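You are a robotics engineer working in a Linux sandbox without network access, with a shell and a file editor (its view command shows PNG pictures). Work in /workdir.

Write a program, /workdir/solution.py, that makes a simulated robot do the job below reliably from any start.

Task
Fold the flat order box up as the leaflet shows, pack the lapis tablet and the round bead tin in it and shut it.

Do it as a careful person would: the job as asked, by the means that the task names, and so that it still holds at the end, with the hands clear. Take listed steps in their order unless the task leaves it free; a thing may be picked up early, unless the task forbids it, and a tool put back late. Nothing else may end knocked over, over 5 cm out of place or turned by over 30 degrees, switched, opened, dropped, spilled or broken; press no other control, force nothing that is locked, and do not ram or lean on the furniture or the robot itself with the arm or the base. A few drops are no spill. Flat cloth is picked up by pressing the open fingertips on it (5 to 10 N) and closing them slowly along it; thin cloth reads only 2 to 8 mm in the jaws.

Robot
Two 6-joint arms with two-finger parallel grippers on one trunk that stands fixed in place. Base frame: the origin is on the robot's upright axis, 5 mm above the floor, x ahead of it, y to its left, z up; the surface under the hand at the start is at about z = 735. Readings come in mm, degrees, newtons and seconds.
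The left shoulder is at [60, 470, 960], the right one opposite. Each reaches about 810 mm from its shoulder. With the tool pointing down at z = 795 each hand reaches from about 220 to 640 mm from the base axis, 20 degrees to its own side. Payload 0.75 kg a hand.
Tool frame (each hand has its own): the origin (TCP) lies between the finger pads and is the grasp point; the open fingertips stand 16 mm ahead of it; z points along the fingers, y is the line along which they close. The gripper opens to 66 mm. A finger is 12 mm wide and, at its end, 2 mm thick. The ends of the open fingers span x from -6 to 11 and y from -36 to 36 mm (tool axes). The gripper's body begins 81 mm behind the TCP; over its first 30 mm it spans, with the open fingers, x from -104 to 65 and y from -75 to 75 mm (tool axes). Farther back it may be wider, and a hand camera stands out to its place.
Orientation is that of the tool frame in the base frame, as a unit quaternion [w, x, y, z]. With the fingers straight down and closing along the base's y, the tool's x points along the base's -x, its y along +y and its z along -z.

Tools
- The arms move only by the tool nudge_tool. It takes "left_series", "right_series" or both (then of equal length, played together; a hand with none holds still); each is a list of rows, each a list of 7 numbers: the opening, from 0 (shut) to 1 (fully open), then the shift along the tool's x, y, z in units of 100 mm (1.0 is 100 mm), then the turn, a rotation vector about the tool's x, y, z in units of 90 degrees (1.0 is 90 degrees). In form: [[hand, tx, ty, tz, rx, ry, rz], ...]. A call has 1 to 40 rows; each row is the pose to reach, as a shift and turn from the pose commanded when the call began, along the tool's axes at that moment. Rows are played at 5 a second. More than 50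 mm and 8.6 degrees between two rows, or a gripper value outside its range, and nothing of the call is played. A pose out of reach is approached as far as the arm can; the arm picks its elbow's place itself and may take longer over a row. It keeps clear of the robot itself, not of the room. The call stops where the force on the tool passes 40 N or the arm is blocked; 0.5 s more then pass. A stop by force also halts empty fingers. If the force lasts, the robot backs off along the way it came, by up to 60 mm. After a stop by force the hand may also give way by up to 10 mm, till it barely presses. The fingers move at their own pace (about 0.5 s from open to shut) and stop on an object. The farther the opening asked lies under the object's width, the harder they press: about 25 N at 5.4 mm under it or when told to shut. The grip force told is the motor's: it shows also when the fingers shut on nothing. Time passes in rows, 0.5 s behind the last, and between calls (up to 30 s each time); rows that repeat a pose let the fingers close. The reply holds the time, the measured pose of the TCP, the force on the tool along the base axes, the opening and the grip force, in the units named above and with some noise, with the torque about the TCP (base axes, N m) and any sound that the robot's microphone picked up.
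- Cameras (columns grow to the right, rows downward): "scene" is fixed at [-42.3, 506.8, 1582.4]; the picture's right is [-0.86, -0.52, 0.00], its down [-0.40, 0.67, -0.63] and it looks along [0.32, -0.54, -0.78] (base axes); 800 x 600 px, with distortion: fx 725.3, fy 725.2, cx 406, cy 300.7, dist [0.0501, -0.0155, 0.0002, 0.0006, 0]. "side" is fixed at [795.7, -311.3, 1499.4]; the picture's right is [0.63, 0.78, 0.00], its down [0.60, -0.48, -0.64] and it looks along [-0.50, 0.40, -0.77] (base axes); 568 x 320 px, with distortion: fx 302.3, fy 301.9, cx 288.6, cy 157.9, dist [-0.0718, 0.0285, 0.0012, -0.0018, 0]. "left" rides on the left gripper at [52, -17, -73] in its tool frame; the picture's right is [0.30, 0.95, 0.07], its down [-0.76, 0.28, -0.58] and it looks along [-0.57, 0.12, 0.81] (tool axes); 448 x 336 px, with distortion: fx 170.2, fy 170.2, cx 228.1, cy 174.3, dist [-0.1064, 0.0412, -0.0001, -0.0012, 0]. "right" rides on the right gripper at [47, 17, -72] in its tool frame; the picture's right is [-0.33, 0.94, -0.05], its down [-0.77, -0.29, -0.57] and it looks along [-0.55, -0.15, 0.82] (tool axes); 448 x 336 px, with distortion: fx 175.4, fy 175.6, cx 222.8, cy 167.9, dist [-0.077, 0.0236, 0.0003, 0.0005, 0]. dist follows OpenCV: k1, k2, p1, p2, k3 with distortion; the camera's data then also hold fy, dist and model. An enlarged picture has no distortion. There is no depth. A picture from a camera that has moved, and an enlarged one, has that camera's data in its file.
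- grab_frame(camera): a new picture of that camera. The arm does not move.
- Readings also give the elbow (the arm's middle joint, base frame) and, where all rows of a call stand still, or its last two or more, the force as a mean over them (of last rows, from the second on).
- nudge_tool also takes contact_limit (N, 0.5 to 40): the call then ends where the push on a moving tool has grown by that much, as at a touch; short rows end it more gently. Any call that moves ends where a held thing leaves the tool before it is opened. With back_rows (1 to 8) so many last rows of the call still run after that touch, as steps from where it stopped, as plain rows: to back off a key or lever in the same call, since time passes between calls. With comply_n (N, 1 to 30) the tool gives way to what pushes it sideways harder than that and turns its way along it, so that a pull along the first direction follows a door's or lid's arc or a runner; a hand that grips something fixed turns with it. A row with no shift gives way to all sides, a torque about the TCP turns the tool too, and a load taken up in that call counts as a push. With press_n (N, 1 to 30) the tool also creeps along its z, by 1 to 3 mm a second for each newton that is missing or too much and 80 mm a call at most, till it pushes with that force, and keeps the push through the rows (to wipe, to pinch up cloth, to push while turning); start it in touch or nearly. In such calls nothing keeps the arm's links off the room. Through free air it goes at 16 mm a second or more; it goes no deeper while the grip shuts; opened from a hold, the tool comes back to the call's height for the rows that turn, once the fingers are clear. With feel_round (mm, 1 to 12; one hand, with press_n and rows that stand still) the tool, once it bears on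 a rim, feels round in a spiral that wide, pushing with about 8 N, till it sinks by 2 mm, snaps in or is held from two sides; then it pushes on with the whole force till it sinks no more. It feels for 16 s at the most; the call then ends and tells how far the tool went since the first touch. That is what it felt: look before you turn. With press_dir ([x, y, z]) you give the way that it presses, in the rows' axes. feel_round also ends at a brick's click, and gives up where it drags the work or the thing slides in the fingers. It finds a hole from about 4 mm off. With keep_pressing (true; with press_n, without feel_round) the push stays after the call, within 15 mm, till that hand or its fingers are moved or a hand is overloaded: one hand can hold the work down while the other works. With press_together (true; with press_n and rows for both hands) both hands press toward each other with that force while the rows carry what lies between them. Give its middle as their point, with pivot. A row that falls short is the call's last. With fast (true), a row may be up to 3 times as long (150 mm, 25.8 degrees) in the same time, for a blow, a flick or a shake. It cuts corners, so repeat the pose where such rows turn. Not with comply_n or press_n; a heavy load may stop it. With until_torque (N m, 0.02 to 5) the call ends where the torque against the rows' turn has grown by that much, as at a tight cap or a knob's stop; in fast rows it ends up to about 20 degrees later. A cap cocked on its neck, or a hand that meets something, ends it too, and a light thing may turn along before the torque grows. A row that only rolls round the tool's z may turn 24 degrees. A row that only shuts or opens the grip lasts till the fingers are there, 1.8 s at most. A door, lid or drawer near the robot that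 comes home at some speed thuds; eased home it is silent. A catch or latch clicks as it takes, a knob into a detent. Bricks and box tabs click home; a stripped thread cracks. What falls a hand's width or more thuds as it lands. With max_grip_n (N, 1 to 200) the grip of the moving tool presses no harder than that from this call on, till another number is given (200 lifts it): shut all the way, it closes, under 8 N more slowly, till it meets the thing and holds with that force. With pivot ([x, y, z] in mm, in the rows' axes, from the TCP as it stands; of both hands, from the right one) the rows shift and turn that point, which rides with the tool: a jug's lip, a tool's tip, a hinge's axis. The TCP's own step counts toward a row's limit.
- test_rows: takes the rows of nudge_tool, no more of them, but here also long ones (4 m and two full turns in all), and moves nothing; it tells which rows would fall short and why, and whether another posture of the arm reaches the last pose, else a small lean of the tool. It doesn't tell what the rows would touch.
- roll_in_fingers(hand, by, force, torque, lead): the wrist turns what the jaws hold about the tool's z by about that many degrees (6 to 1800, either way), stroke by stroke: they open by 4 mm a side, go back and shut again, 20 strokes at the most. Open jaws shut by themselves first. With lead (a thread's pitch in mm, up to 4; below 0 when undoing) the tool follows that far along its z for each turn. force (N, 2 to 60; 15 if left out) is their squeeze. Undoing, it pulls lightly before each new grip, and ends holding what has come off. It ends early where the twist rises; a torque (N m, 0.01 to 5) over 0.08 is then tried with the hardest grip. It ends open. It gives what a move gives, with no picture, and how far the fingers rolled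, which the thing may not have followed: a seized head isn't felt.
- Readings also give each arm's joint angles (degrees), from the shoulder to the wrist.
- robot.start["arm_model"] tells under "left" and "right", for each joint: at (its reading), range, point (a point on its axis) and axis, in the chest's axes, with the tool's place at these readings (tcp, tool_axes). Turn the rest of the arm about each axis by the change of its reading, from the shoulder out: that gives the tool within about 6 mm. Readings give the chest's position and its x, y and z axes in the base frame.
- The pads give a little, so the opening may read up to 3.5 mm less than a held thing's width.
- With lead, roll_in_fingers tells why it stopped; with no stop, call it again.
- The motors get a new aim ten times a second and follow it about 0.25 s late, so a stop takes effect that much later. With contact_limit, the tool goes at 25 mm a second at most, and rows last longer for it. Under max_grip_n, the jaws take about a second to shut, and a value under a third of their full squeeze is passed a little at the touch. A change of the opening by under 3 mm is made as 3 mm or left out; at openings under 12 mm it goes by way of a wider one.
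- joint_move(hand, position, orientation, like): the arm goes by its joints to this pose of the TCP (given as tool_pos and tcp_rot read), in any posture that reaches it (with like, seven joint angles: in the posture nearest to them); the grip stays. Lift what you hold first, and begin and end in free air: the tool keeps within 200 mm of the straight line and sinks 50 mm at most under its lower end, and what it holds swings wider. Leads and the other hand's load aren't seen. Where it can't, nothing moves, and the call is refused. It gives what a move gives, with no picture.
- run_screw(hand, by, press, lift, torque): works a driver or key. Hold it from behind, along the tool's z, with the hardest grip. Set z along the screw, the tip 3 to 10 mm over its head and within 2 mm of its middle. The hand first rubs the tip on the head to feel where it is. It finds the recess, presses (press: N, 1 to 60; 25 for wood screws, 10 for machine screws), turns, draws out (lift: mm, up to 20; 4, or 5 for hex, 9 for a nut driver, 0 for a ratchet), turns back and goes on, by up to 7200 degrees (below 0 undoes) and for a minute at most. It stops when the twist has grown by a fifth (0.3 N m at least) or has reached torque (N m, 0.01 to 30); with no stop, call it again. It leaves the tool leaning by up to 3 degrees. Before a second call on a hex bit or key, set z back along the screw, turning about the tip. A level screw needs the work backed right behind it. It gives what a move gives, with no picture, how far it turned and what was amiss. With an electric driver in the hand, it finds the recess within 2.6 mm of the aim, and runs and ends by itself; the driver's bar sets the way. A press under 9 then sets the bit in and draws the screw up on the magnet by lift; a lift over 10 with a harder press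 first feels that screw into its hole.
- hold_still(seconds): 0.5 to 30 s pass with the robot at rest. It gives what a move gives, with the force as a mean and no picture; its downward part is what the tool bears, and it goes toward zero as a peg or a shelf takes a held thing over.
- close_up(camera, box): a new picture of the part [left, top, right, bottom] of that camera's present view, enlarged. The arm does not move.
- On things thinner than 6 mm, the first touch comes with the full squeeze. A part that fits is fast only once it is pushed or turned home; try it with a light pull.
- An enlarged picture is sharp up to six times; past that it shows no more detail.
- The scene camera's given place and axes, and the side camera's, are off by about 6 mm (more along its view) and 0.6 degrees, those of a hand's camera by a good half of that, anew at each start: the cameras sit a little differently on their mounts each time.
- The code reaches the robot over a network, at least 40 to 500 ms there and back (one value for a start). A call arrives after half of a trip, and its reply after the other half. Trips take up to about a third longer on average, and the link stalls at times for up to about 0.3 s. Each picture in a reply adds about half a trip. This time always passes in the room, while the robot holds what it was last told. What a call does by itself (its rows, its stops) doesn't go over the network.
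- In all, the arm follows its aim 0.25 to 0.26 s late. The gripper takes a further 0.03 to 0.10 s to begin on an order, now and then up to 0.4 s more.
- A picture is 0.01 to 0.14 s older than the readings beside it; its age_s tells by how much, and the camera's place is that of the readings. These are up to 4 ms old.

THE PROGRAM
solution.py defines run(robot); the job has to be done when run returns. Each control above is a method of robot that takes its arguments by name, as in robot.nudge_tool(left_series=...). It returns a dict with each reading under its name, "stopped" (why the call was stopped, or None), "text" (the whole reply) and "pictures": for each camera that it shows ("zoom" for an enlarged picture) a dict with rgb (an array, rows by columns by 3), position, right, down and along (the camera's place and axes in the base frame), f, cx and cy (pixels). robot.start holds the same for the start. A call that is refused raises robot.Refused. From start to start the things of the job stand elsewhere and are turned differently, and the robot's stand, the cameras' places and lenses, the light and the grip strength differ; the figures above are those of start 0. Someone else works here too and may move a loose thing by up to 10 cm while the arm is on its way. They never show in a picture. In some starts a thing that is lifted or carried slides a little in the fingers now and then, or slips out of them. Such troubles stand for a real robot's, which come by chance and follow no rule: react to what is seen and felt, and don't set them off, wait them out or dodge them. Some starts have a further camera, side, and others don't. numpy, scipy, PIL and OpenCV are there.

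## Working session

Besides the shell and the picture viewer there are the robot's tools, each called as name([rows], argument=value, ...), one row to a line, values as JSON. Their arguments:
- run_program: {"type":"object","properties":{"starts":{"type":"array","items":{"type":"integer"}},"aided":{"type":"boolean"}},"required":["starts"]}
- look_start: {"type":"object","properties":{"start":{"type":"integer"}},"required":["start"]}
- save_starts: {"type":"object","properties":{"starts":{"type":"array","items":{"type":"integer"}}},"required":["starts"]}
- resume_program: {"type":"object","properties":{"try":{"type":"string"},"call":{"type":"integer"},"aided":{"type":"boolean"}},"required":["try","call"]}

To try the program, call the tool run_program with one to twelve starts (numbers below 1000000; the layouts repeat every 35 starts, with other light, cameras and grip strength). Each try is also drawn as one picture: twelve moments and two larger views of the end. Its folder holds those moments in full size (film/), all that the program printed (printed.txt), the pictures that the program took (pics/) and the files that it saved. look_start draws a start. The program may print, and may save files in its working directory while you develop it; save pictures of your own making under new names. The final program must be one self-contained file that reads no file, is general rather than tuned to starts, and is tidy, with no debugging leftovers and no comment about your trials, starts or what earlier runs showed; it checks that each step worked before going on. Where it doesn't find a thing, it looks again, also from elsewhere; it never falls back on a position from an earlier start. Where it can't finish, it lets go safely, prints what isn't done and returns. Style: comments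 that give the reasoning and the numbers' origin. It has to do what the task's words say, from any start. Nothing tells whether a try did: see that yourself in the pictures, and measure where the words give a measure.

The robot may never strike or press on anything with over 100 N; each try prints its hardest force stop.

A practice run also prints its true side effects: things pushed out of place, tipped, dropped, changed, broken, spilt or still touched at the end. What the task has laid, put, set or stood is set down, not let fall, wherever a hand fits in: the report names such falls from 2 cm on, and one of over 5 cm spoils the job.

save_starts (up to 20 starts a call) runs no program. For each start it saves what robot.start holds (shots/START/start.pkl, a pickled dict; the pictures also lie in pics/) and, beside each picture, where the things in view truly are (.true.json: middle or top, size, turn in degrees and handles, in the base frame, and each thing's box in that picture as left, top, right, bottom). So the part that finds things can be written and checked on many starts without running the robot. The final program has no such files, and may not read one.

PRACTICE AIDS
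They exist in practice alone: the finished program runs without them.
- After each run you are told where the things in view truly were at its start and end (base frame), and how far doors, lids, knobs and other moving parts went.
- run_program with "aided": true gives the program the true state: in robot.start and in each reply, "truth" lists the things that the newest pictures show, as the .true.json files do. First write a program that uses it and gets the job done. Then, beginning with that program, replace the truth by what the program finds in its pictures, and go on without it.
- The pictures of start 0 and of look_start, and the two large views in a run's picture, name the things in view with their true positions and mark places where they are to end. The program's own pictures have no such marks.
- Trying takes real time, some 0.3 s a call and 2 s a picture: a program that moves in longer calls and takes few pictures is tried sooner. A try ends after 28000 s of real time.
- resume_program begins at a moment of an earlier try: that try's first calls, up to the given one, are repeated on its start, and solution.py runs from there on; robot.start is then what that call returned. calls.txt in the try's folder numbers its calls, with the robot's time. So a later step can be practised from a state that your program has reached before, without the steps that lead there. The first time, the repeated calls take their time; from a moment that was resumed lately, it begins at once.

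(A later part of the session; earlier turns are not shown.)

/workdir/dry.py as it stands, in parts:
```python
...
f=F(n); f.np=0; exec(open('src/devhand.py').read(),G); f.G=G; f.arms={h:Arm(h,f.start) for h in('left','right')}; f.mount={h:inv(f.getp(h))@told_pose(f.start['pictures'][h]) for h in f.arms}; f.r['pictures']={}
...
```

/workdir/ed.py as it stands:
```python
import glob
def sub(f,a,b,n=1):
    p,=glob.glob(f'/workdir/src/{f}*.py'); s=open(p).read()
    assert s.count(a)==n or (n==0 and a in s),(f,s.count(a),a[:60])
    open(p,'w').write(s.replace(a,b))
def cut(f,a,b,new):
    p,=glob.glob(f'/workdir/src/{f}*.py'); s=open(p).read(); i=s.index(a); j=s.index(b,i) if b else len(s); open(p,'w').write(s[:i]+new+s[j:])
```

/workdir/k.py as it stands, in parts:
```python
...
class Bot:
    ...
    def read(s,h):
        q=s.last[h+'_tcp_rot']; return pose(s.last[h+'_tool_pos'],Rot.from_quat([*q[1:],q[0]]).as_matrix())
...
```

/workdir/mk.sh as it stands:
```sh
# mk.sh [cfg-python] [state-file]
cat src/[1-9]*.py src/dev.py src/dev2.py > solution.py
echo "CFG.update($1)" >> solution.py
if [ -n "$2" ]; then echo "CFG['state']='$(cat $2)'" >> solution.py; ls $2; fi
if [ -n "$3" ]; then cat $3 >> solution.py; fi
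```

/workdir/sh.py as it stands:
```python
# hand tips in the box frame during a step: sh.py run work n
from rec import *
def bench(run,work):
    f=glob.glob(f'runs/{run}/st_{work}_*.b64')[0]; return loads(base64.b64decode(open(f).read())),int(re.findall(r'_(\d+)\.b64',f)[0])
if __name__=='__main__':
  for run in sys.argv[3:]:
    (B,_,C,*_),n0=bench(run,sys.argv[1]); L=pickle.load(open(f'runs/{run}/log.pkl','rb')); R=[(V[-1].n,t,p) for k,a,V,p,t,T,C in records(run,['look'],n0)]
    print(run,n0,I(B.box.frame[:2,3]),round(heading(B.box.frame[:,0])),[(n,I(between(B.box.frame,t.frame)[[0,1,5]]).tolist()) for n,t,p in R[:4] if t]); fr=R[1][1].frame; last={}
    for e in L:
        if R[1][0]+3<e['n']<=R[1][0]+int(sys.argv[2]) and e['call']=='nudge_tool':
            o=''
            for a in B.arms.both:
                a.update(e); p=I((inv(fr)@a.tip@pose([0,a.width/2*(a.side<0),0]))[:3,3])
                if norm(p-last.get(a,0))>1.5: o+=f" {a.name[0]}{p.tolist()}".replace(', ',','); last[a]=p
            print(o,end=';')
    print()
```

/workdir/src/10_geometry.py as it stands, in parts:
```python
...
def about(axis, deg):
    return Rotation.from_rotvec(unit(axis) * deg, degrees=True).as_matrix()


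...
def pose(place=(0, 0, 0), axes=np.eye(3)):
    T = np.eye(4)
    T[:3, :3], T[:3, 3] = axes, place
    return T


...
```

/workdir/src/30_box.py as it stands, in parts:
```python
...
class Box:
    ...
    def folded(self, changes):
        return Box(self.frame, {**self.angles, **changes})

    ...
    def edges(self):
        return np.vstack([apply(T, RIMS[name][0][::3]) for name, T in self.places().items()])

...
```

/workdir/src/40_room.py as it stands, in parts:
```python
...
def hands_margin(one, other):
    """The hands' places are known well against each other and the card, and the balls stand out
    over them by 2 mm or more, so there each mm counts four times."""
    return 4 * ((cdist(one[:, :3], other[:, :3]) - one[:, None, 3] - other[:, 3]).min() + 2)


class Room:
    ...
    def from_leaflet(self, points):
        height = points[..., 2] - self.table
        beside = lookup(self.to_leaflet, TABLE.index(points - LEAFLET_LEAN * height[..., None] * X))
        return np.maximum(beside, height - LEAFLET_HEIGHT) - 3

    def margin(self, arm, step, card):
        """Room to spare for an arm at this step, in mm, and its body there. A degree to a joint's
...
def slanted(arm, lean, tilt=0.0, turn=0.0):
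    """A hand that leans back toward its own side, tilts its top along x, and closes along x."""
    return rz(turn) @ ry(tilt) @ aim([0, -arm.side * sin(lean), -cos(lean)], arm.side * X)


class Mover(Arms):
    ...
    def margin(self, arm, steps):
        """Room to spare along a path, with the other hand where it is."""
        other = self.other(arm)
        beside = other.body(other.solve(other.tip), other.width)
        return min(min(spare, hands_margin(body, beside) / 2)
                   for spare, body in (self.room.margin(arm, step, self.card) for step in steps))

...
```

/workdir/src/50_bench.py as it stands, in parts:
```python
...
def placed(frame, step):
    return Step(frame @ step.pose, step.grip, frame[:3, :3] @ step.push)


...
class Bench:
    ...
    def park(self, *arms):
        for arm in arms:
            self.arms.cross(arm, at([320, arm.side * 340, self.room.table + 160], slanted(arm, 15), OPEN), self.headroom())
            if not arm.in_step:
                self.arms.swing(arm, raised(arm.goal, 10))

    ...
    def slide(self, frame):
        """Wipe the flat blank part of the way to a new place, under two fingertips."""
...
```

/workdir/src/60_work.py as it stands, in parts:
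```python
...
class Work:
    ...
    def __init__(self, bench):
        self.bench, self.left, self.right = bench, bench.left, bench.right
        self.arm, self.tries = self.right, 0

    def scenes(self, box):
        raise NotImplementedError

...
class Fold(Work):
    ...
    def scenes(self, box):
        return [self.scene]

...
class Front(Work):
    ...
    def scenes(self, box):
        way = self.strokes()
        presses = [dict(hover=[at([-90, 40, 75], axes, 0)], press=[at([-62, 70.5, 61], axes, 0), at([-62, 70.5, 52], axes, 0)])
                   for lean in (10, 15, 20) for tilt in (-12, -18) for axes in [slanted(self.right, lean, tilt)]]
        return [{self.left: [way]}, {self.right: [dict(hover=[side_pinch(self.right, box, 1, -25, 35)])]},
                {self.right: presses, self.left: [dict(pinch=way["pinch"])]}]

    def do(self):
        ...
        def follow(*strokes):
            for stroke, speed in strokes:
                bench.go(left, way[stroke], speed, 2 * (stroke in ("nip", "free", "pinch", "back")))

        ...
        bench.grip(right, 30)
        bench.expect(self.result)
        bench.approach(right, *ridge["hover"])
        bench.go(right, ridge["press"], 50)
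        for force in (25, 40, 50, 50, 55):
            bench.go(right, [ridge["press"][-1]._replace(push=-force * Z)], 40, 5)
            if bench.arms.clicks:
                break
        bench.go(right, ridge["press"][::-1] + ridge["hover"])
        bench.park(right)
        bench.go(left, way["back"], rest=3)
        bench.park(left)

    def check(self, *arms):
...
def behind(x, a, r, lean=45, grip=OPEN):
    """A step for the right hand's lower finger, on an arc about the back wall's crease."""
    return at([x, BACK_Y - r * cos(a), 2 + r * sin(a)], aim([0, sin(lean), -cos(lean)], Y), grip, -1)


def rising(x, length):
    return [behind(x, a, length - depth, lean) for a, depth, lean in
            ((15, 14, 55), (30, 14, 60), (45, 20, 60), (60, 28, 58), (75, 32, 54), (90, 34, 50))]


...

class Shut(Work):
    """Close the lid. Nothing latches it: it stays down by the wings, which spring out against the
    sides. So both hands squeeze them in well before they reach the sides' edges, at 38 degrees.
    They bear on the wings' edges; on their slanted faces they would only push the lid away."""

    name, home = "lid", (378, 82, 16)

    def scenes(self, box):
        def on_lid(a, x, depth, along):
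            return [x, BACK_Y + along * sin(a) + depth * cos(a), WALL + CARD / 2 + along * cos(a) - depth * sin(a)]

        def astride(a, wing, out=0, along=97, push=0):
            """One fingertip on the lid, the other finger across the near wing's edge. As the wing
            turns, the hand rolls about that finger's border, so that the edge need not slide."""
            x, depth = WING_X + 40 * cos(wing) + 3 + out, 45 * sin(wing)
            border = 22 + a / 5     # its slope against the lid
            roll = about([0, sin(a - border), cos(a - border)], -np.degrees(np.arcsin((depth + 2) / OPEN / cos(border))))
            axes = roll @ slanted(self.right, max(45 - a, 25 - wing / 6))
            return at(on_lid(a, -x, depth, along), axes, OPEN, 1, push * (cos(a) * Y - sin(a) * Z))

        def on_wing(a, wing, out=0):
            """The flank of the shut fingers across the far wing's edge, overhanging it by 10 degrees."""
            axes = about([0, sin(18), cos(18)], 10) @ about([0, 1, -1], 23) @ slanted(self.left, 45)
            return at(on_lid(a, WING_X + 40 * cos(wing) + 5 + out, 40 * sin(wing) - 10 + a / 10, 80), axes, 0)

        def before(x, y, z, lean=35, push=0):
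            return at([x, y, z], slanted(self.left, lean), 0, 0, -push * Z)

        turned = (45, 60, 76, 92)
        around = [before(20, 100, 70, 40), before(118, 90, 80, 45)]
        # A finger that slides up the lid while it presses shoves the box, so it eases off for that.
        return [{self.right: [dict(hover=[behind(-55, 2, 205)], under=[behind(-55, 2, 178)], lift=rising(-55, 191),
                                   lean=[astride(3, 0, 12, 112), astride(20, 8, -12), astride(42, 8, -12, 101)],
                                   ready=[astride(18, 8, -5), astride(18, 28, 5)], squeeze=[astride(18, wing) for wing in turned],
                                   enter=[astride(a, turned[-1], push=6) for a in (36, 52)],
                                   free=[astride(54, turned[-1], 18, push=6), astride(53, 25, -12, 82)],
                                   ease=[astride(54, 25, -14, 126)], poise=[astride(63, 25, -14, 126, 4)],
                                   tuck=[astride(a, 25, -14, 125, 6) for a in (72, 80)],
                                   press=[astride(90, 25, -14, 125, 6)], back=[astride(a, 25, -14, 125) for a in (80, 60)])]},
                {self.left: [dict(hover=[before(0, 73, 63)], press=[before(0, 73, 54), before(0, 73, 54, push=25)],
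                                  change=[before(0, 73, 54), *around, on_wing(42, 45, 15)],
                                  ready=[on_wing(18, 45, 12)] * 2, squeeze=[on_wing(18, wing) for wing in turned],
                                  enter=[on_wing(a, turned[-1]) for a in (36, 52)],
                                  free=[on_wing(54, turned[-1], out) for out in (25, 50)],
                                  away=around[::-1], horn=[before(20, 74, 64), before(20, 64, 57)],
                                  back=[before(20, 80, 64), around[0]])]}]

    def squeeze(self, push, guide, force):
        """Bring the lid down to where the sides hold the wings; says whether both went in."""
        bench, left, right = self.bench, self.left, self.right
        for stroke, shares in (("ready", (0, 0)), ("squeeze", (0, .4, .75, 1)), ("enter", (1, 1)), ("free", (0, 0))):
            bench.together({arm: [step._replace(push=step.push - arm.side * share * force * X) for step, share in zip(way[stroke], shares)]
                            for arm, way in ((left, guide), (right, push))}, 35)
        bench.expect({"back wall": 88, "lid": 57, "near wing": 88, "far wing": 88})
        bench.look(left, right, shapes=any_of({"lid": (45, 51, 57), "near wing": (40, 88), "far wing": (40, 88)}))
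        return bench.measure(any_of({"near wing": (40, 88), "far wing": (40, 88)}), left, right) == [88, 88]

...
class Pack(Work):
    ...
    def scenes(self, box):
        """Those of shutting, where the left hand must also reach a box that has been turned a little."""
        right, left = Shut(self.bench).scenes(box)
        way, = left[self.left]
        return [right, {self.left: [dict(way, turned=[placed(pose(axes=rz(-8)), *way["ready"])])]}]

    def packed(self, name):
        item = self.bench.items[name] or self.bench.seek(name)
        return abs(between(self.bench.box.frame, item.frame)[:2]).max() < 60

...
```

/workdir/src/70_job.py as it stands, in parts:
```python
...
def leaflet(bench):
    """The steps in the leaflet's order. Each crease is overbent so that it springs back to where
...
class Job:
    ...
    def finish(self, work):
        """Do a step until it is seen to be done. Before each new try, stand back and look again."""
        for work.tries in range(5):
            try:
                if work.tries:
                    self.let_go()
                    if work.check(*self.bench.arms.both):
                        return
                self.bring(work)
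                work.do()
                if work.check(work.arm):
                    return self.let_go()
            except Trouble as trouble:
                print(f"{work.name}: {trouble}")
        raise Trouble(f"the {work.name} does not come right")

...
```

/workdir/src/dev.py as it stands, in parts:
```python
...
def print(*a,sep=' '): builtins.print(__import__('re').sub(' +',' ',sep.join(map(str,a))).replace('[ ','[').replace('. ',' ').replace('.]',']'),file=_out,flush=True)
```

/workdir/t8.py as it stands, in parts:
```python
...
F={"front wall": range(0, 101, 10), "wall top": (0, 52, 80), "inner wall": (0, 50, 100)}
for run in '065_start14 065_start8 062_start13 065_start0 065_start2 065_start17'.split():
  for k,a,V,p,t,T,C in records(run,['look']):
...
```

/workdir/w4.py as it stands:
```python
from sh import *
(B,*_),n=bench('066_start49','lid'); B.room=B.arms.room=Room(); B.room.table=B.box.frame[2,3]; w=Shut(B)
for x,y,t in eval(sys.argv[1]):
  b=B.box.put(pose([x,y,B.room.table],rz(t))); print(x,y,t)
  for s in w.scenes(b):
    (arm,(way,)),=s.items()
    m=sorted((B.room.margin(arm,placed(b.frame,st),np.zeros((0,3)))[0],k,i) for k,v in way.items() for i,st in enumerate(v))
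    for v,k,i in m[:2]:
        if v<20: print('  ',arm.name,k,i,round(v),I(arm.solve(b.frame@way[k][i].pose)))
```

```bash
cd /workdir && export OMP_NUM_THREADS=1 OPENBLAS_NUM_THREADS=1 && python3 - <<'E'
from ed import *
sub('60','''        bench.go(right, ridge["press"][::-1] + ridge["hover"])
        bench.park(right)
        bench.go(left, way["back"], rest=3)
        bench.park(left)
''','''        follow(("back", 60))
        if bench.arms.clicks:       # free of the pinch, the tabs go fully home
            bench.go(right, [ridge["press"][-1]._replace(push=-max(force, 48) * Z)], 40, 10)
        bench.go(right, ridge["press"][::-1] + ridge["hover"])
        bench.park(right, left)
''')
sub('60','dict(pinch=way["pinch"])','dict(pinch=way["pinch"] + way["back"])')
sub('60','self.arm, self.tries = self.right, 0','self.arm = self.right')
sub('70','''        for work.tries in range(5):
            try:
                if work.tries:''','''        for again in range(5):
            try:
                if again:''')
E
cat dry.py pl.py; python3 dry.py 7 2>&1 | tail -22 | cut -c1-200
```

```text
# dry run of solution.py with drawn pictures: catches python errors
import sys,numpy as np,cv2,fake,geo,time
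n=int(sys.argv[1]); G={'__name__':'sol'}; exec(compile(open('solution.py').read(),'solution.py','exec'),G); globals().update({k:v for k,v in G.items() if k not in('print','__name__','G')})
SAG[:]=0;PLAY[:]=0;PLAY_PER_NM[:]=0
T=geo.truth(n); c,R,th=geo.frame(T); W=dict(box=Box(pose(c-1.5*Z,R)),held=None); z=c[2]-1.5
IT={k:pose([*T[t]['centre'][:2],z],rz(T[t]['yaw'])) for k,t in(('tablet','lapis tablet'),('tin','round bead tin'))}
know=Bench.know
def k2(b,box):
    know(b,box)
    if sys._getframe(1).f_code.co_name not in('look','measure','adopt_calibration'): W['box']=box
Bench.know=k2
rk=Bench.draw_near
def r2(b,i): rk(b,i); IT[i.name][:2,3]+=75*unit((b.left.shoulder-i.frame[:3,3])[:2]); b.items[i.name]=None
Bench.draw_near=r2
class F(fake.Fake):
    def nudge_tool(s,**k):
        r=fake.Fake.nudge_tool(s,**k); tip=s.getp('left')@TIP; w=k['left_series'][-1][0]*66 if 'left_series' in k else None
        if W['held']: IT[W['held'][0]]=tip@W['held'][1]
        if w is not None:
            W['held']=None
            for m,Fm in IT.items():
                if norm((Fm-tip)[:3,3])<12 and 25<w<ITEMS[m][1]: W['held']=m,inv(tip)@Fm; r['left_grip_width']=ITEMS[m][1]-1
        return r
    def grab_frame(s,camera,box=None):
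        p=dict(s.start['pictures'][camera]); P=told_pose(p); H,Wd=p['rgb'].shape[:2]
        if camera in s.arms: P=s.getp(camera)@s.mount[camera]; p.update(position=P[:3,3],right=P[:3,0],down=P[:3,1],along=P[:3,2])
        if box: k=min(640/(box[2]-box[0]),640/(box[3]-box[1])); p.update(f=p['f']*k,fy=p['f']*k,cx=(p['cx']-box[0])*k,cy=(p['cy']-box[1])*k,dist=None); Wd,H=int((box[2]-box[0])*k),int((box[3]-box[1])*k)
        p['rgb']=im=np.full((H,Wd,3),120,np.uint8); v=View(Camera('x',p,None),p,None,None)
        def poly(q,col):
            q=np.vstack([np.linspace(a,b,12) for a,b in zip(q,np.roll(q,-1,0))]); cv2.fillPoly(im,[np.int32(v.pixels(q)*16)],col,cv2.LINE_AA,4)
        poly([[180,-800,z],[900,-800,z],[900,520,z],[180,520,z]],(70,110,95)); poly([[680,c[1]-100,z],[680,c[1]+100,z],[740,c[1]+100,z+270],[740,c[1]-100,z+270]],(230,)*3); poly([[680,c[1]-100,z],[680,c[1]+100,z],[820,c[1]+100,z],[820,c[1]-100,z]],(230,)*3)
        for f in W['box'].faces(): poly(f,(186,160,134))
        for m,Fm in IT.items():
            sz=ITEMS[m]; d=np.array([[cos(a),sin(a)] for a in range(5,360,30)]); o=d*sz[3]+np.sign(d)*(sz[:2]/2-sz[3])
            for h in(0,8,17): poly(apply(Fm,np.c_[o,[h]*len(o)]),(50,50,130))
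        if camera in s.arms:
            for sd in(1,-1): cv2.fillConvexPoly(im,cv2.convexHull(np.int32(16*v.pixels(apply(s.getp(camera)@TIP,[on_finger(sd,s.r[camera+'_grip_width'],a,b,d) for a in(1,-1) for b in(0,1) for d in(0,50)])))),(30,)*3,cv2.LINE_AA,4)
        s.np+=1
        s.r['text']='stops so click' if W['box'].angles['inner wall']>50 else ''
        return {'pictures':{'zoom' if box else camera:p},'text':''}
    close_up=grab_frame
f=F(n); f.np=0; exec(open('src/devhand.py').read(),G); f.G=G; f.arms={h:Arm(h,f.start) for h in('left','right')}; f.mount={h:inv(f.getp(h))@told_pose(f.start['pictures'][h]) for h in f.arms}; f.r['pictures']={}
if 'CFG' in G: G['CFG'].update(state=None,extra=None,film=()); del f.start['truth']
G['run'](f); print('pictures',f.np)
if 'CFG' in G: print(open('out.txt').read().replace('\n',' | '))
# offline: room from start pictures, plan, and kinematic rehearsal of the whole job
import glob,pickle,sys,time,traceback
import geo,fake
exec(''.join(open(f).read() for f in sorted(glob.glob('src/[1-9]*.py')))+open('src/devhand.py').read())
np.set_printoptions(precision=0,suppress=True,linewidth=200)
SAG[:]=0;PLAY[:]=0;PLAY_PER_NM[:]=0
def one(s):
    out=[]; t0=time.time()
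    f=fake.Fake(s); f.G=globals(); f.arms={h:Arm(h,f.start) for h in('left','right')}
    cur=['']; fake.print=globals()['print']=lambda *a:out.append('!'+cur[0]+':'+' '.join(map(str,a))[:40])
    j=Job(Bench(f)); b=j.bench; T=geo.truth(s); c,R,th=geo.frame(T); B=pose(c-1.5*Z,R); b.know(Box(B)); b.room.table=B[2,3]
    views=list(b.eyes.first.values()); good=[]
    for v in views:
        k,_=fit_camera(v,lambda r:box_outline(v,b.box,r),(24,16,8,4,2) if v.camera.arm else (8,4,2))
        if k>70: v.camera.balance(v,b.box); good.append(v)
    b.room.chart(good,b.box)
    for d in sorted(glob.glob(f'runs/*_start{s}/rec.pkl'))[::-1]:
        import rec
        R=list(rec.records(d.split('/')[1],['chart']))
        if R: b.room.table=R[-1][3].frame[2,3]; b.room.chart(R[-1][2],R[-1][3]); b.room.table=B[2,3]; out.append('R'); break
    for n,k in(('tablet','lapis tablet'),('tin','round bead tin')):
        it=b.spot(n,good); t=T[k]; out.append(f"{n[:3]}{norm(it.frame[:2,3]-t['centre'][:2]):.0f}" if it else 'none')
        b.items[n]=Item(n,pose([*t['centre'][:2],B[2,3]],rz(t['yaw'] if n=='tablet' else 0)),ITEMS[n])
    b.look=lambda *a,**k:None
    def meas(f,*a): b.arms.clicks=b.box.angles['far front ear']>0; return [b.box.angles[n] for n in f]
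    b.measure=meas
    def near(n,p,*a):
        if not b.items[n]: b.items[n]=Item(n,pose([*p[:2],B[2,3]],rz(heading(b.left.tip[:,1])+90 if n=='tablet' else 0)),ITEMS[n])
        b.items[n].frame[:2,3]=p[:2]
        return b.items[n]
    rk=b.draw_near; b.draw_near=lambda i:(out.append('rake%d'%len(out)),rk(i)); b.spot_near=near; dl=b.deliver; b.deliver=lambda t,p,w:dl(t,p,w-14)
    b.calibration.sight_blank=lambda v:1; b.eyes.whole=lambda n:0; b.calibration.agrees=lambda:False
    im=np.dstack([(b.room.to_edge>0)*90]*3).astype(np.uint8); im[b.room.to_leaflet<0]=255; im[TABLE.paint(b.box.faces())]=(60,140,200)
    try:
        for arm in sorted(b.arms.both,key=lambda a:a.side*a.tip[1,3]):
            b.arms.lift(arm,200)
            for st in b.lookouts(arm): b.arms.cross(arm,st,100)
        cur[0]='cal'; b.calibrate(); cur[0]='plan'
        spare=j.plan(); last=B; box=b.box; out.append('%.0fs'%(time.time()-t0))
        for w in j.todo:
            F=j.places[w]; m=j.room_for(w,box.put(F),-6)[0]; box=box.folded(w.result)
            if F is not last or m<12: out.append(f"{''.join(x[0] for x in w.name.split()) if ' ' in w.name else w.name}({F[0,3]:.0f},{F[1,3]:.0f},{heading(F[:,0]):.0f})m{m:.0f}")
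            last=F
        im[abs(spare)<4]=(0,0,255)
        for n in reversed(ITEMS): cur[0]=n; j.clear_away(n,spare); cv2.circle(im,tuple(TABLE.index(b.items[n].frame[:3,3]).astype(int).tolist()),8 if n=='tablet' else 5,(255,0,0),-1)
        b.park(b.left)
        if len(sys.argv)>2:
            for w in j.todo: cur[0]=w.name; j.finish(w)
    except Trouble as e: out.append(f'TROUBLE {cur[0]} {e}')
    except Exception: out.append(traceback.format_exc()[-600:])
    o=[]; [o.append(x) for x in out if x=="none" or x[:22] not in [y[:22] for y in o]]
    im=im.transpose(1,0,2)[::-1,::-1][10:160,20:270].copy(); cv2.putText(im,str(s),(3,15),0,.5,(0,255,255),2)
    return f'{s}: '+' '.join(o),im
if __name__=='__main__':
    import multiprocessing as mp
    S=list(eval(sys.argv[1])); res=mp.Pool().map(one,S,1)
    for t,_ in res: sys.stdout.write(t+'\n')
    ims=[i for _,i in res]; ims+=[ims[0]*0]*(-len(ims)%5); cv2.imwrite('tmp/m.jpg',np.vstack([np.hstack(ims[i:i+5]) for i in range(0,len(ims),5)]))
pictures 21
40 survey: True2f0f23234101110002  | 40 EXC:  |  if not self.room_for(work, box, ROOMY if work.home else ENOUGH): |  File "solution.py", line 1965, in room_for |  for scene in work.scenes(box) if marg
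```

```bash
cd /workdir && export OMP_NUM_THREADS=1 OPENBLAS_NUM_THREADS=1 && python3 - <<'E'
from ed import *
cut('60','''        """Those of shutting, where the left''','''    def packed''','''        """Those of shutting, where the hands must also reach a box that has been turned a little."""
        return [{arm: [dict(way, turned=[placed(pose(axes=rz(-6)), step) for step in way["ready"] + way["free"]])]}
                for scene in Shut(self.bench).scenes(box) for arm, (way,) in scene.items()]

''')
s=open('pl.py').read()
s=s.replace("return [b.box.angles[n] for n in f]","return [max(b.box.angles[n],20) for n in f[0]]").replace("traceback.format_exc()[-600:]","traceback.format_exc()[-200:]")
open('pl.py','w').write(s)
E
bash mk.sh "fix=0"; (python3 dry.py 7 2>&1 | tail -3 | cut -c1-900) ; timeout 500 python3 pl.py "range(20)" 1 2>&1 | cut -c1-260 | sed -E 's/ (R|tab[0-9]|tin[0-9]|[0-9]+s)\b//g'
```

```text
pictures 231
40 survey: True2f0f23234101110002  | 99 Ls: m86  | 141 Rs: to[413 10]-0 m87  | 169 Rb: m90  | 196 Lb: m93  | 223 Rf: m80  | 250 Lf: m90  | 299 F:  | 327 Bk: m32,0  | 367 Lw: to[403 111]-0 m58  | 398 Rw: m58  | 425 Fl: m90  | 487 packing: to[376 82]16  | 538 Lid: m88,88  | end 0 s cpu 56 | 
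0: fs(316,20,-21)m10 ns(385,50,0)m11 fbe(385,10,0)m18 ffe(370,10,10)m14 fw(355,10,0)m20 fw(390,112,-10)m12 nw(390,112,0)m14 packing(363,102,16)m2 lid(378,82,16)m5
1: fs(406,-118,-18)m13 ns(415,10,0)m13 fw(415,10,0)m12 fw(405,112,0)m20 packing(378,82,16)m17 rake9
2: fs(394,-46,2)m11 ns(415,10,0)m13 fw(405,112,0)m20 packing(378,82,16)m18
3: fs(393,-121,-34)m10 ns(415,10,0)m15 fw(405,112,0)m20 packing(378,82,16)m20
4: ns(415,10,0)m14 fw(405,112,0)m20 packing(378,82,16)m19
5: fs(336,-149,1)m11 ns(415,10,0)m14 fw(405,112,0)m20 packing(378,82,16)m19
6: fs(402,-122,-19)m11 ns(430,10,0)m14 fw(415,10,0)m11 fw(405,112,0)m19 nw(420,112,0)m13 packing(378,82,16)m16
7: ns(415,10,0)m13 fw(415,10,0)m11 fw(405,112,0)m19 packing(378,82,16)m16
8: TROUBLE plan there is no room on the table for the packing
9: tab17 none fs(327,-29,15)m15 ns(415,10,0)m15 fw(405,112,0)m20 packing(378,82,16)m15
10: ns(415,10,0)m13 fw(405,112,0)m20 packing(378,82,16)m18
11: fs(441,-106,-7)m10 ns(415,10,0)m13 fw(405,112,0)m20 packing(378,82,16)m18 rake8 rake9
12: ns(415,10,0)m14 fw(405,112,0)m20 packing(378,82,16)m20
13: ns(415,10,0)m13 fw(400,10,0)m16 fw(390,112,0)m11 packing(378,82,16)m16
14: fs(383,-135,21)m11 ns(430,10,10)m12 fbe(415,10,0)m20 fw(405,112,0)m20 nw(405,112,10)m18 packing(378,82,16)m20
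15: fs(381,-136,16)m11 ns(415,10,0)m14 fw(405,112,0)m20 packing(378,82,16)m19
16: ns(415,10,0)m12 fw(405,112,0)m20 nw(420,112,0)m13 packing(378,82,16)m20
17: fs(311,-165,29)m10 ns(415,10,0)m14 fw(405,112,0)m20 packing(378,82,16)m19 rake8
18: ns(415,10,0)m14 fw(405,112,0)m20 packing(378,82,16)m20
19: fs(375,-126,3)m10 ns(415,10,0)m13 fw(415,10,0)m10 fw(405,112,0)m18 packing(378,82,16)m16
```

```bash
cd /workdir && export OMP_NUM_THREADS=1 OPENBLAS_NUM_THREADS=1 && cat > w5.py <<'E'
from sh import *
for run in('065_start8','065_start0'):
    (B,*_),n=bench(run,'far_side'); w=Shut(B); box=B.box
    for x in leaflet(B): box=box.folded(x.result)
    print(run)
    for x,y,t in eval(sys.argv[1]):
        b=box.put(pose([x,y,B.room.table],rz(t))); o=f"{x},{y},{t} leaf{B.room.from_leaflet(b.edges()).min():.0f}"
        for s in w.scenes(b):
            (arm,(way,)),=s.items()
            v,k,i=min((B.room.margin(arm,placed(b.frame,st),np.zeros((0,3)))[0],k,i) for k,v in way.items() for i,st in enumerate(v))
            if v<15: bd=B.room.margin(arm,placed(b.frame,way[k][i]),np.zeros((0,3)))[1]; o+=f" {arm.name[0]}:{k}{i}={v:.0f}"+('L' if abs((B.room.from_leaflet(bd[:,:3])-bd[:,3]).min()-v)<.01 else '')
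        print(o,end=' | ')
    print()
E
python3 w5.py "[(378,82,16),(378,82,4),(363,82,4),(348,82,6),(363,100,8),(348,110,10),(363,120,10),(348,130,12),(372,132,18)]"
```

```text
065_start8
378,82,16 leaf-50 r:hover0=-50L | 378,82,4 leaf-16 r:enter1=15 | 363,82,4 leaf-0 r:press0=2 | 348,82,6 leaf4 r:press0=-13 | 363,100,8 leaf-16 r:press0=3 | 348,110,10 leaf-6 r:press0=-12 | 363,120,10 leaf-10 r:enter1=-2 | 348,130,12 leaf-6 r:press0=-11 | 372,132,18 leaf-6 r:hover0=-50L | 
065_start0
378,82,16 leaf10 l:ready0=5L | 378,82,4 leaf24 l:ready0=-28L | 363,82,4 leaf40 r:press0=2 l:ready0=-26L | 348,82,6 leaf54 r:press0=-13 l:ready0=-18L | 363,100,8 leaf40 r:press0=3 l:ready0=2L | 348,110,10 leaf50 r:press0=-12 | 363,120,10 leaf34 r:enter1=-1 | 348,130,12 leaf41 r:press0=-12 | 372,132,18 leaf-6 r:enter1=5 | 
```

View /workdir/tmp/m.jpg

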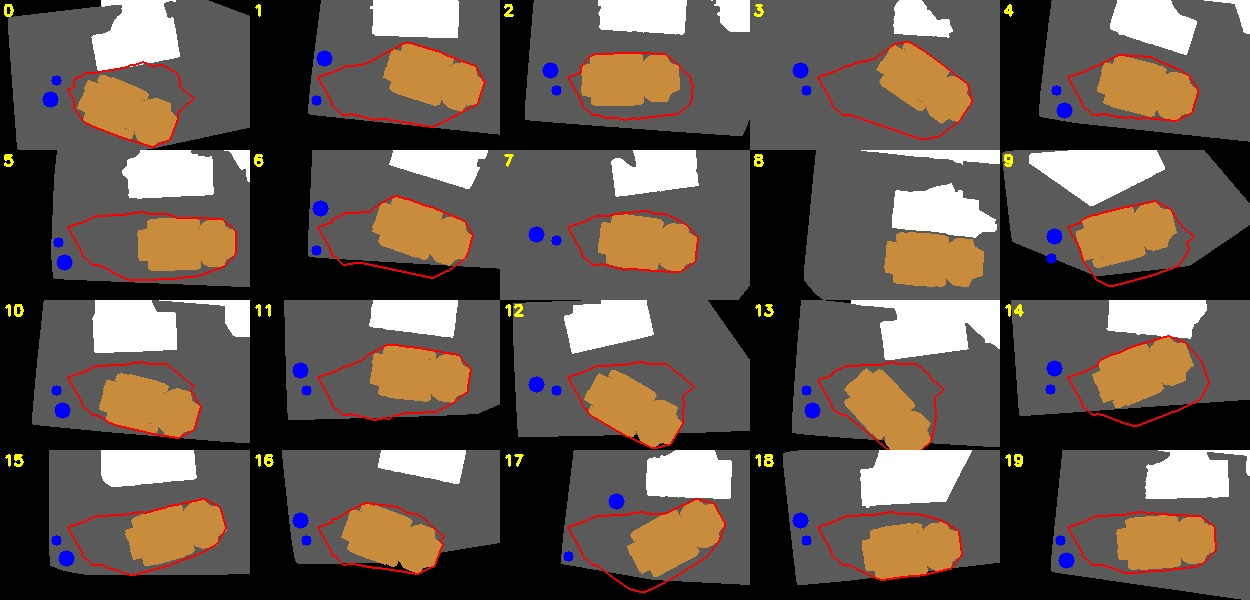

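```bash
cd /workdir && export OMP_NUM_THREADS=1 OPENBLAS_NUM_THREADS=1 && python3 - <<'E'
from ed import *
cut('60','class Shut(Work):','''    def squeeze(self, push''','''def on_lid(a, x, depth, along):
    """A point told from the lid's crease, with the lid `a` degrees past upright."""
    return [x, BACK_Y + along * sin(a) + depth * cos(a), WALL + CARD / 2 + along * cos(a) - depth * sin(a)]


class Shut(Work):
    """Close the lid. Nothing latches it: it stays down by the wings, which spring out against the
    sides. So both hands squeeze them in well before they reach the sides' edges, at 38 degrees.
    They bear on the wings' edges; on their slanted faces they would only push the lid away."""

    name, home = "lid", (372, 82, 16)
    turned = (45, 60, 76, 92)       # the wings' angles on the way in; the push adds 8 degrees

    def right_strokes(self, steepest):
        def astride(a, wing, out=0, along=97, push=0):
            """One fingertip on the lid, the other finger across the near wing's edge. As the wing
            turns, the hand rolls about that finger's border, so that the edge need not slide."""
            x, depth = WING_X + 40 * cos(wing) + 3 + out, 45 * sin(wing)
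            border = 22 + a / 5     # its slope against the lid
            roll = about([0, sin(a - border), cos(a - border)], -np.degrees(np.arcsin((depth + 2) / OPEN / cos(border))))
            axes = roll @ slanted(self.right, max(45 - a, np.interp(wing, (0, 90), (27, steepest))))
            return at(on_lid(a, -x, depth, along), axes, OPEN, 1, push * (cos(a) * Y - sin(a) * Z))

        def level(a, push=0):
            return astride(a, -2, -50, 112, push)

        # A finger that slides up the lid while it presses shoves the box, so it eases off for that.
        return dict(hover=[behind(-55, 2, 205)], under=[behind(-55, 2, 178)], lift=rising(-55, 191),
                    lean=[astride(3, 0, 12, 112), astride(20, 8, -12), astride(42, 8, -12, 101)],
                    ready=[astride(18, 8, -5), astride(18, 28, 5)], squeeze=[astride(18, wing) for wing in self.turned],
                    enter=[astride(a, 92, push=6) for a in (36, 52)],
                    free=[astride(54, 92, 18, push=6), astride(53, 12, -16, 77)],
                    ease=[level(54)], poise=[level(63, 4)], tuck=[level(72, 6), level(80, 6)],
                    press=[level(91, 6)], back=[level(80), level(65)])

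    def left_strokes(self):
        def on_wing(a, wing, out=0):
            """The flank of the shut fingers across the far wing's edge, overhanging it by 10 degrees."""
            axes = about([0, sin(18), cos(18)], 10) @ about([0, 1, -1], 23) @ slanted(self.left, 45)
            return at(on_lid(a, WING_X + 40 * cos(wing) + 5 + out, 40 * sin(wing) - 10 + a / 10, 80), axes, 0)

        def before(x, y, z, lean=35, push=0):
            return at([x, y, z], slanted(self.left, lean), 0, 0, -push * Z)

        around = [before(40, 100, 70, 40), before(118, 90, 80, 45)]
        return dict(hover=[before(0, 73, 63)], press=[before(0, 73, 54), before(0, 73, 54, push=25)],
                    change=[before(0, 73, 54), before(10, 95, 68), *around, on_wing(42, 45, 15)],
                    ready=[on_wing(18, 45, 12)] * 2, squeeze=[on_wing(18, wing) for wing in self.turned],
                    enter=[on_wing(a, 92) for a in (36, 52)], free=[on_wing(54, 92, out) for out in (25, 45)],
                    away=around[::-1], horn=[before(40, 74, 64), before(40, 63, 57)], back=[before(40, 80, 64), around[0]])

    def scenes(self, box):
        return [{self.right: [self.right_strokes(steepest) for steepest in (10, 18)]}, {self.left: [self.left_strokes()]}]

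''')
cut('60','''        return [{arm: [dict(way, turned=''','''    def packed''','''        return [{arm: [dict(way, turned=[placed(pose(axes=rz(-6)), step) for step in way["ready"]]) for way in ways]}
                for scene in Shut(self.bench).scenes(box) for arm, ways in scene.items()]

''')
E
sed -i 's/(arm,(way,)),=s.items()/(arm,ways),=s.items(); way=ways[-1]/' w4.py w5.py
python3 w5.py "[(363,82,4),(348,82,6),(333,82,8),(333,110,12),(348,130,12),(333,140,14),(318,120,14),(350,160,16)]"; python3 - <<'E'
from sh import *
(B,*_),n=bench('066_start49','lid'); w=Shut(B); b=B.box.put(pose([*Shut.home[:2],B.room.table],rz(Shut.home[2]))); R=w.right_strokes(10); L=w.left_strokes()
bd=lambda a,s:B.room.margin(a,placed(b.frame,s),np.zeros((0,3)))[1]
for r,l in(('lift','press'),('lean','press'),('lean','change'),('ease','away'),('ease','free'),('poise','horn'),('tuck','horn'),('tuck','back'),('press','back'),('back','back')):
    print(r,l,int(min(hands_margin(bd(B.right,x),bd(B.left,y)) for x in R[r] for y in L[l])/4),end='; ')
E
python3 pl.py "[0,8,13,7]" 1 2>&1 | cut -c1-360 | sed -E 's/ (R|tab[0-9]|tin[0-9]|[0-9]+s)\b//g'
```

```text
065_start8
363,82,4 leaf-0 | 348,82,6 leaf4 | 333,82,8 leaf10 r:free0=4 | 333,110,12 leaf4 r:free0=3 | 348,130,12 leaf-6 r:press0=-2 | 333,140,14 leaf10 r:press0=-5 | 318,120,14 leaf14 r:free0=-3 | 350,160,16 leaf21 r:back0=-29 | 
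065_start0
363,82,4 leaf40 r:free0=13 l:ready0=-26L | 348,82,6 leaf54 r:free0=12 l:ready0=-18L | 333,82,8 leaf70 r:free0=1 l:ready0=-4L | 333,110,12 leaf60 r:free0=0 | 348,130,12 leaf41 r:press0=-1 | 333,140,14 leaf47 r:press0=-4 | 318,120,14 leaf66 r:free0=-8 | 350,160,16 leaf20 r:back0=-27 | 
lift press 86; lean press 48; lean change 48; ease away 51; ease free 67; poise horn 21; tuck horn 8; tuck back 10; press back 11; back back 10; 0: fs(316,20,-21)m10 ns(385,50,0)m11 fbe(385,10,0)m18 ffe(370,10,10)m14 fw(355,10,0)m20 fw(390,112,-10)m12 nw(390,112,0)m14 packing(357,102,16)m12
8: fs(290,4,-4)m12 ns(400,10,-30)m10 nbe(415,10,-30)m15 fbe(370,10,-20)m12 fw(355,50,-10)m14 fw(375,112,-20)m15 nw(375,152,0)m13 packing(342,102,6)m12
13: ns(415,10,0)m13 fw(400,10,0)m16 fw(390,112,0)m11 packing(372,82,16)m18
7: ns(415,10,0)m13 fw(415,10,0)m11 fw(405,112,0)m19 packing(372,82,16)m18
```

```bash
cd /workdir && export OMP_NUM_THREADS=1 OPENBLAS_NUM_THREADS=1 && python3 - <<'E'
from ed import *
sub('60','slanted(self.left, lean), 0, 0, -push * Z)','slanted(self.left, lean, 6), 0, 0, -push * Z)')
E
bash mk.sh "fix=0"; (python3 dry.py 12 2>&1 | tail -1 | cut -c1-900); cp -r src old/src_run72
```

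```text
42 survey: True1f0f4213420111010112  | 101 Ls: m88  | 143 Rs: to[412 9]0 m87  | 171 Rb: m90  | 198 Lb: m90  | 225 Rf: m80  | 252 Lf: m81  | 305 F:  | 333 Bk: m26,0  | 360 Lw: m58  | 405 Rw: to[402 112]0 m57  | 437 Fl: m90  | 490 packing:  | 545 Lid: m88,88  | end 0 s cpu 49 | 
```

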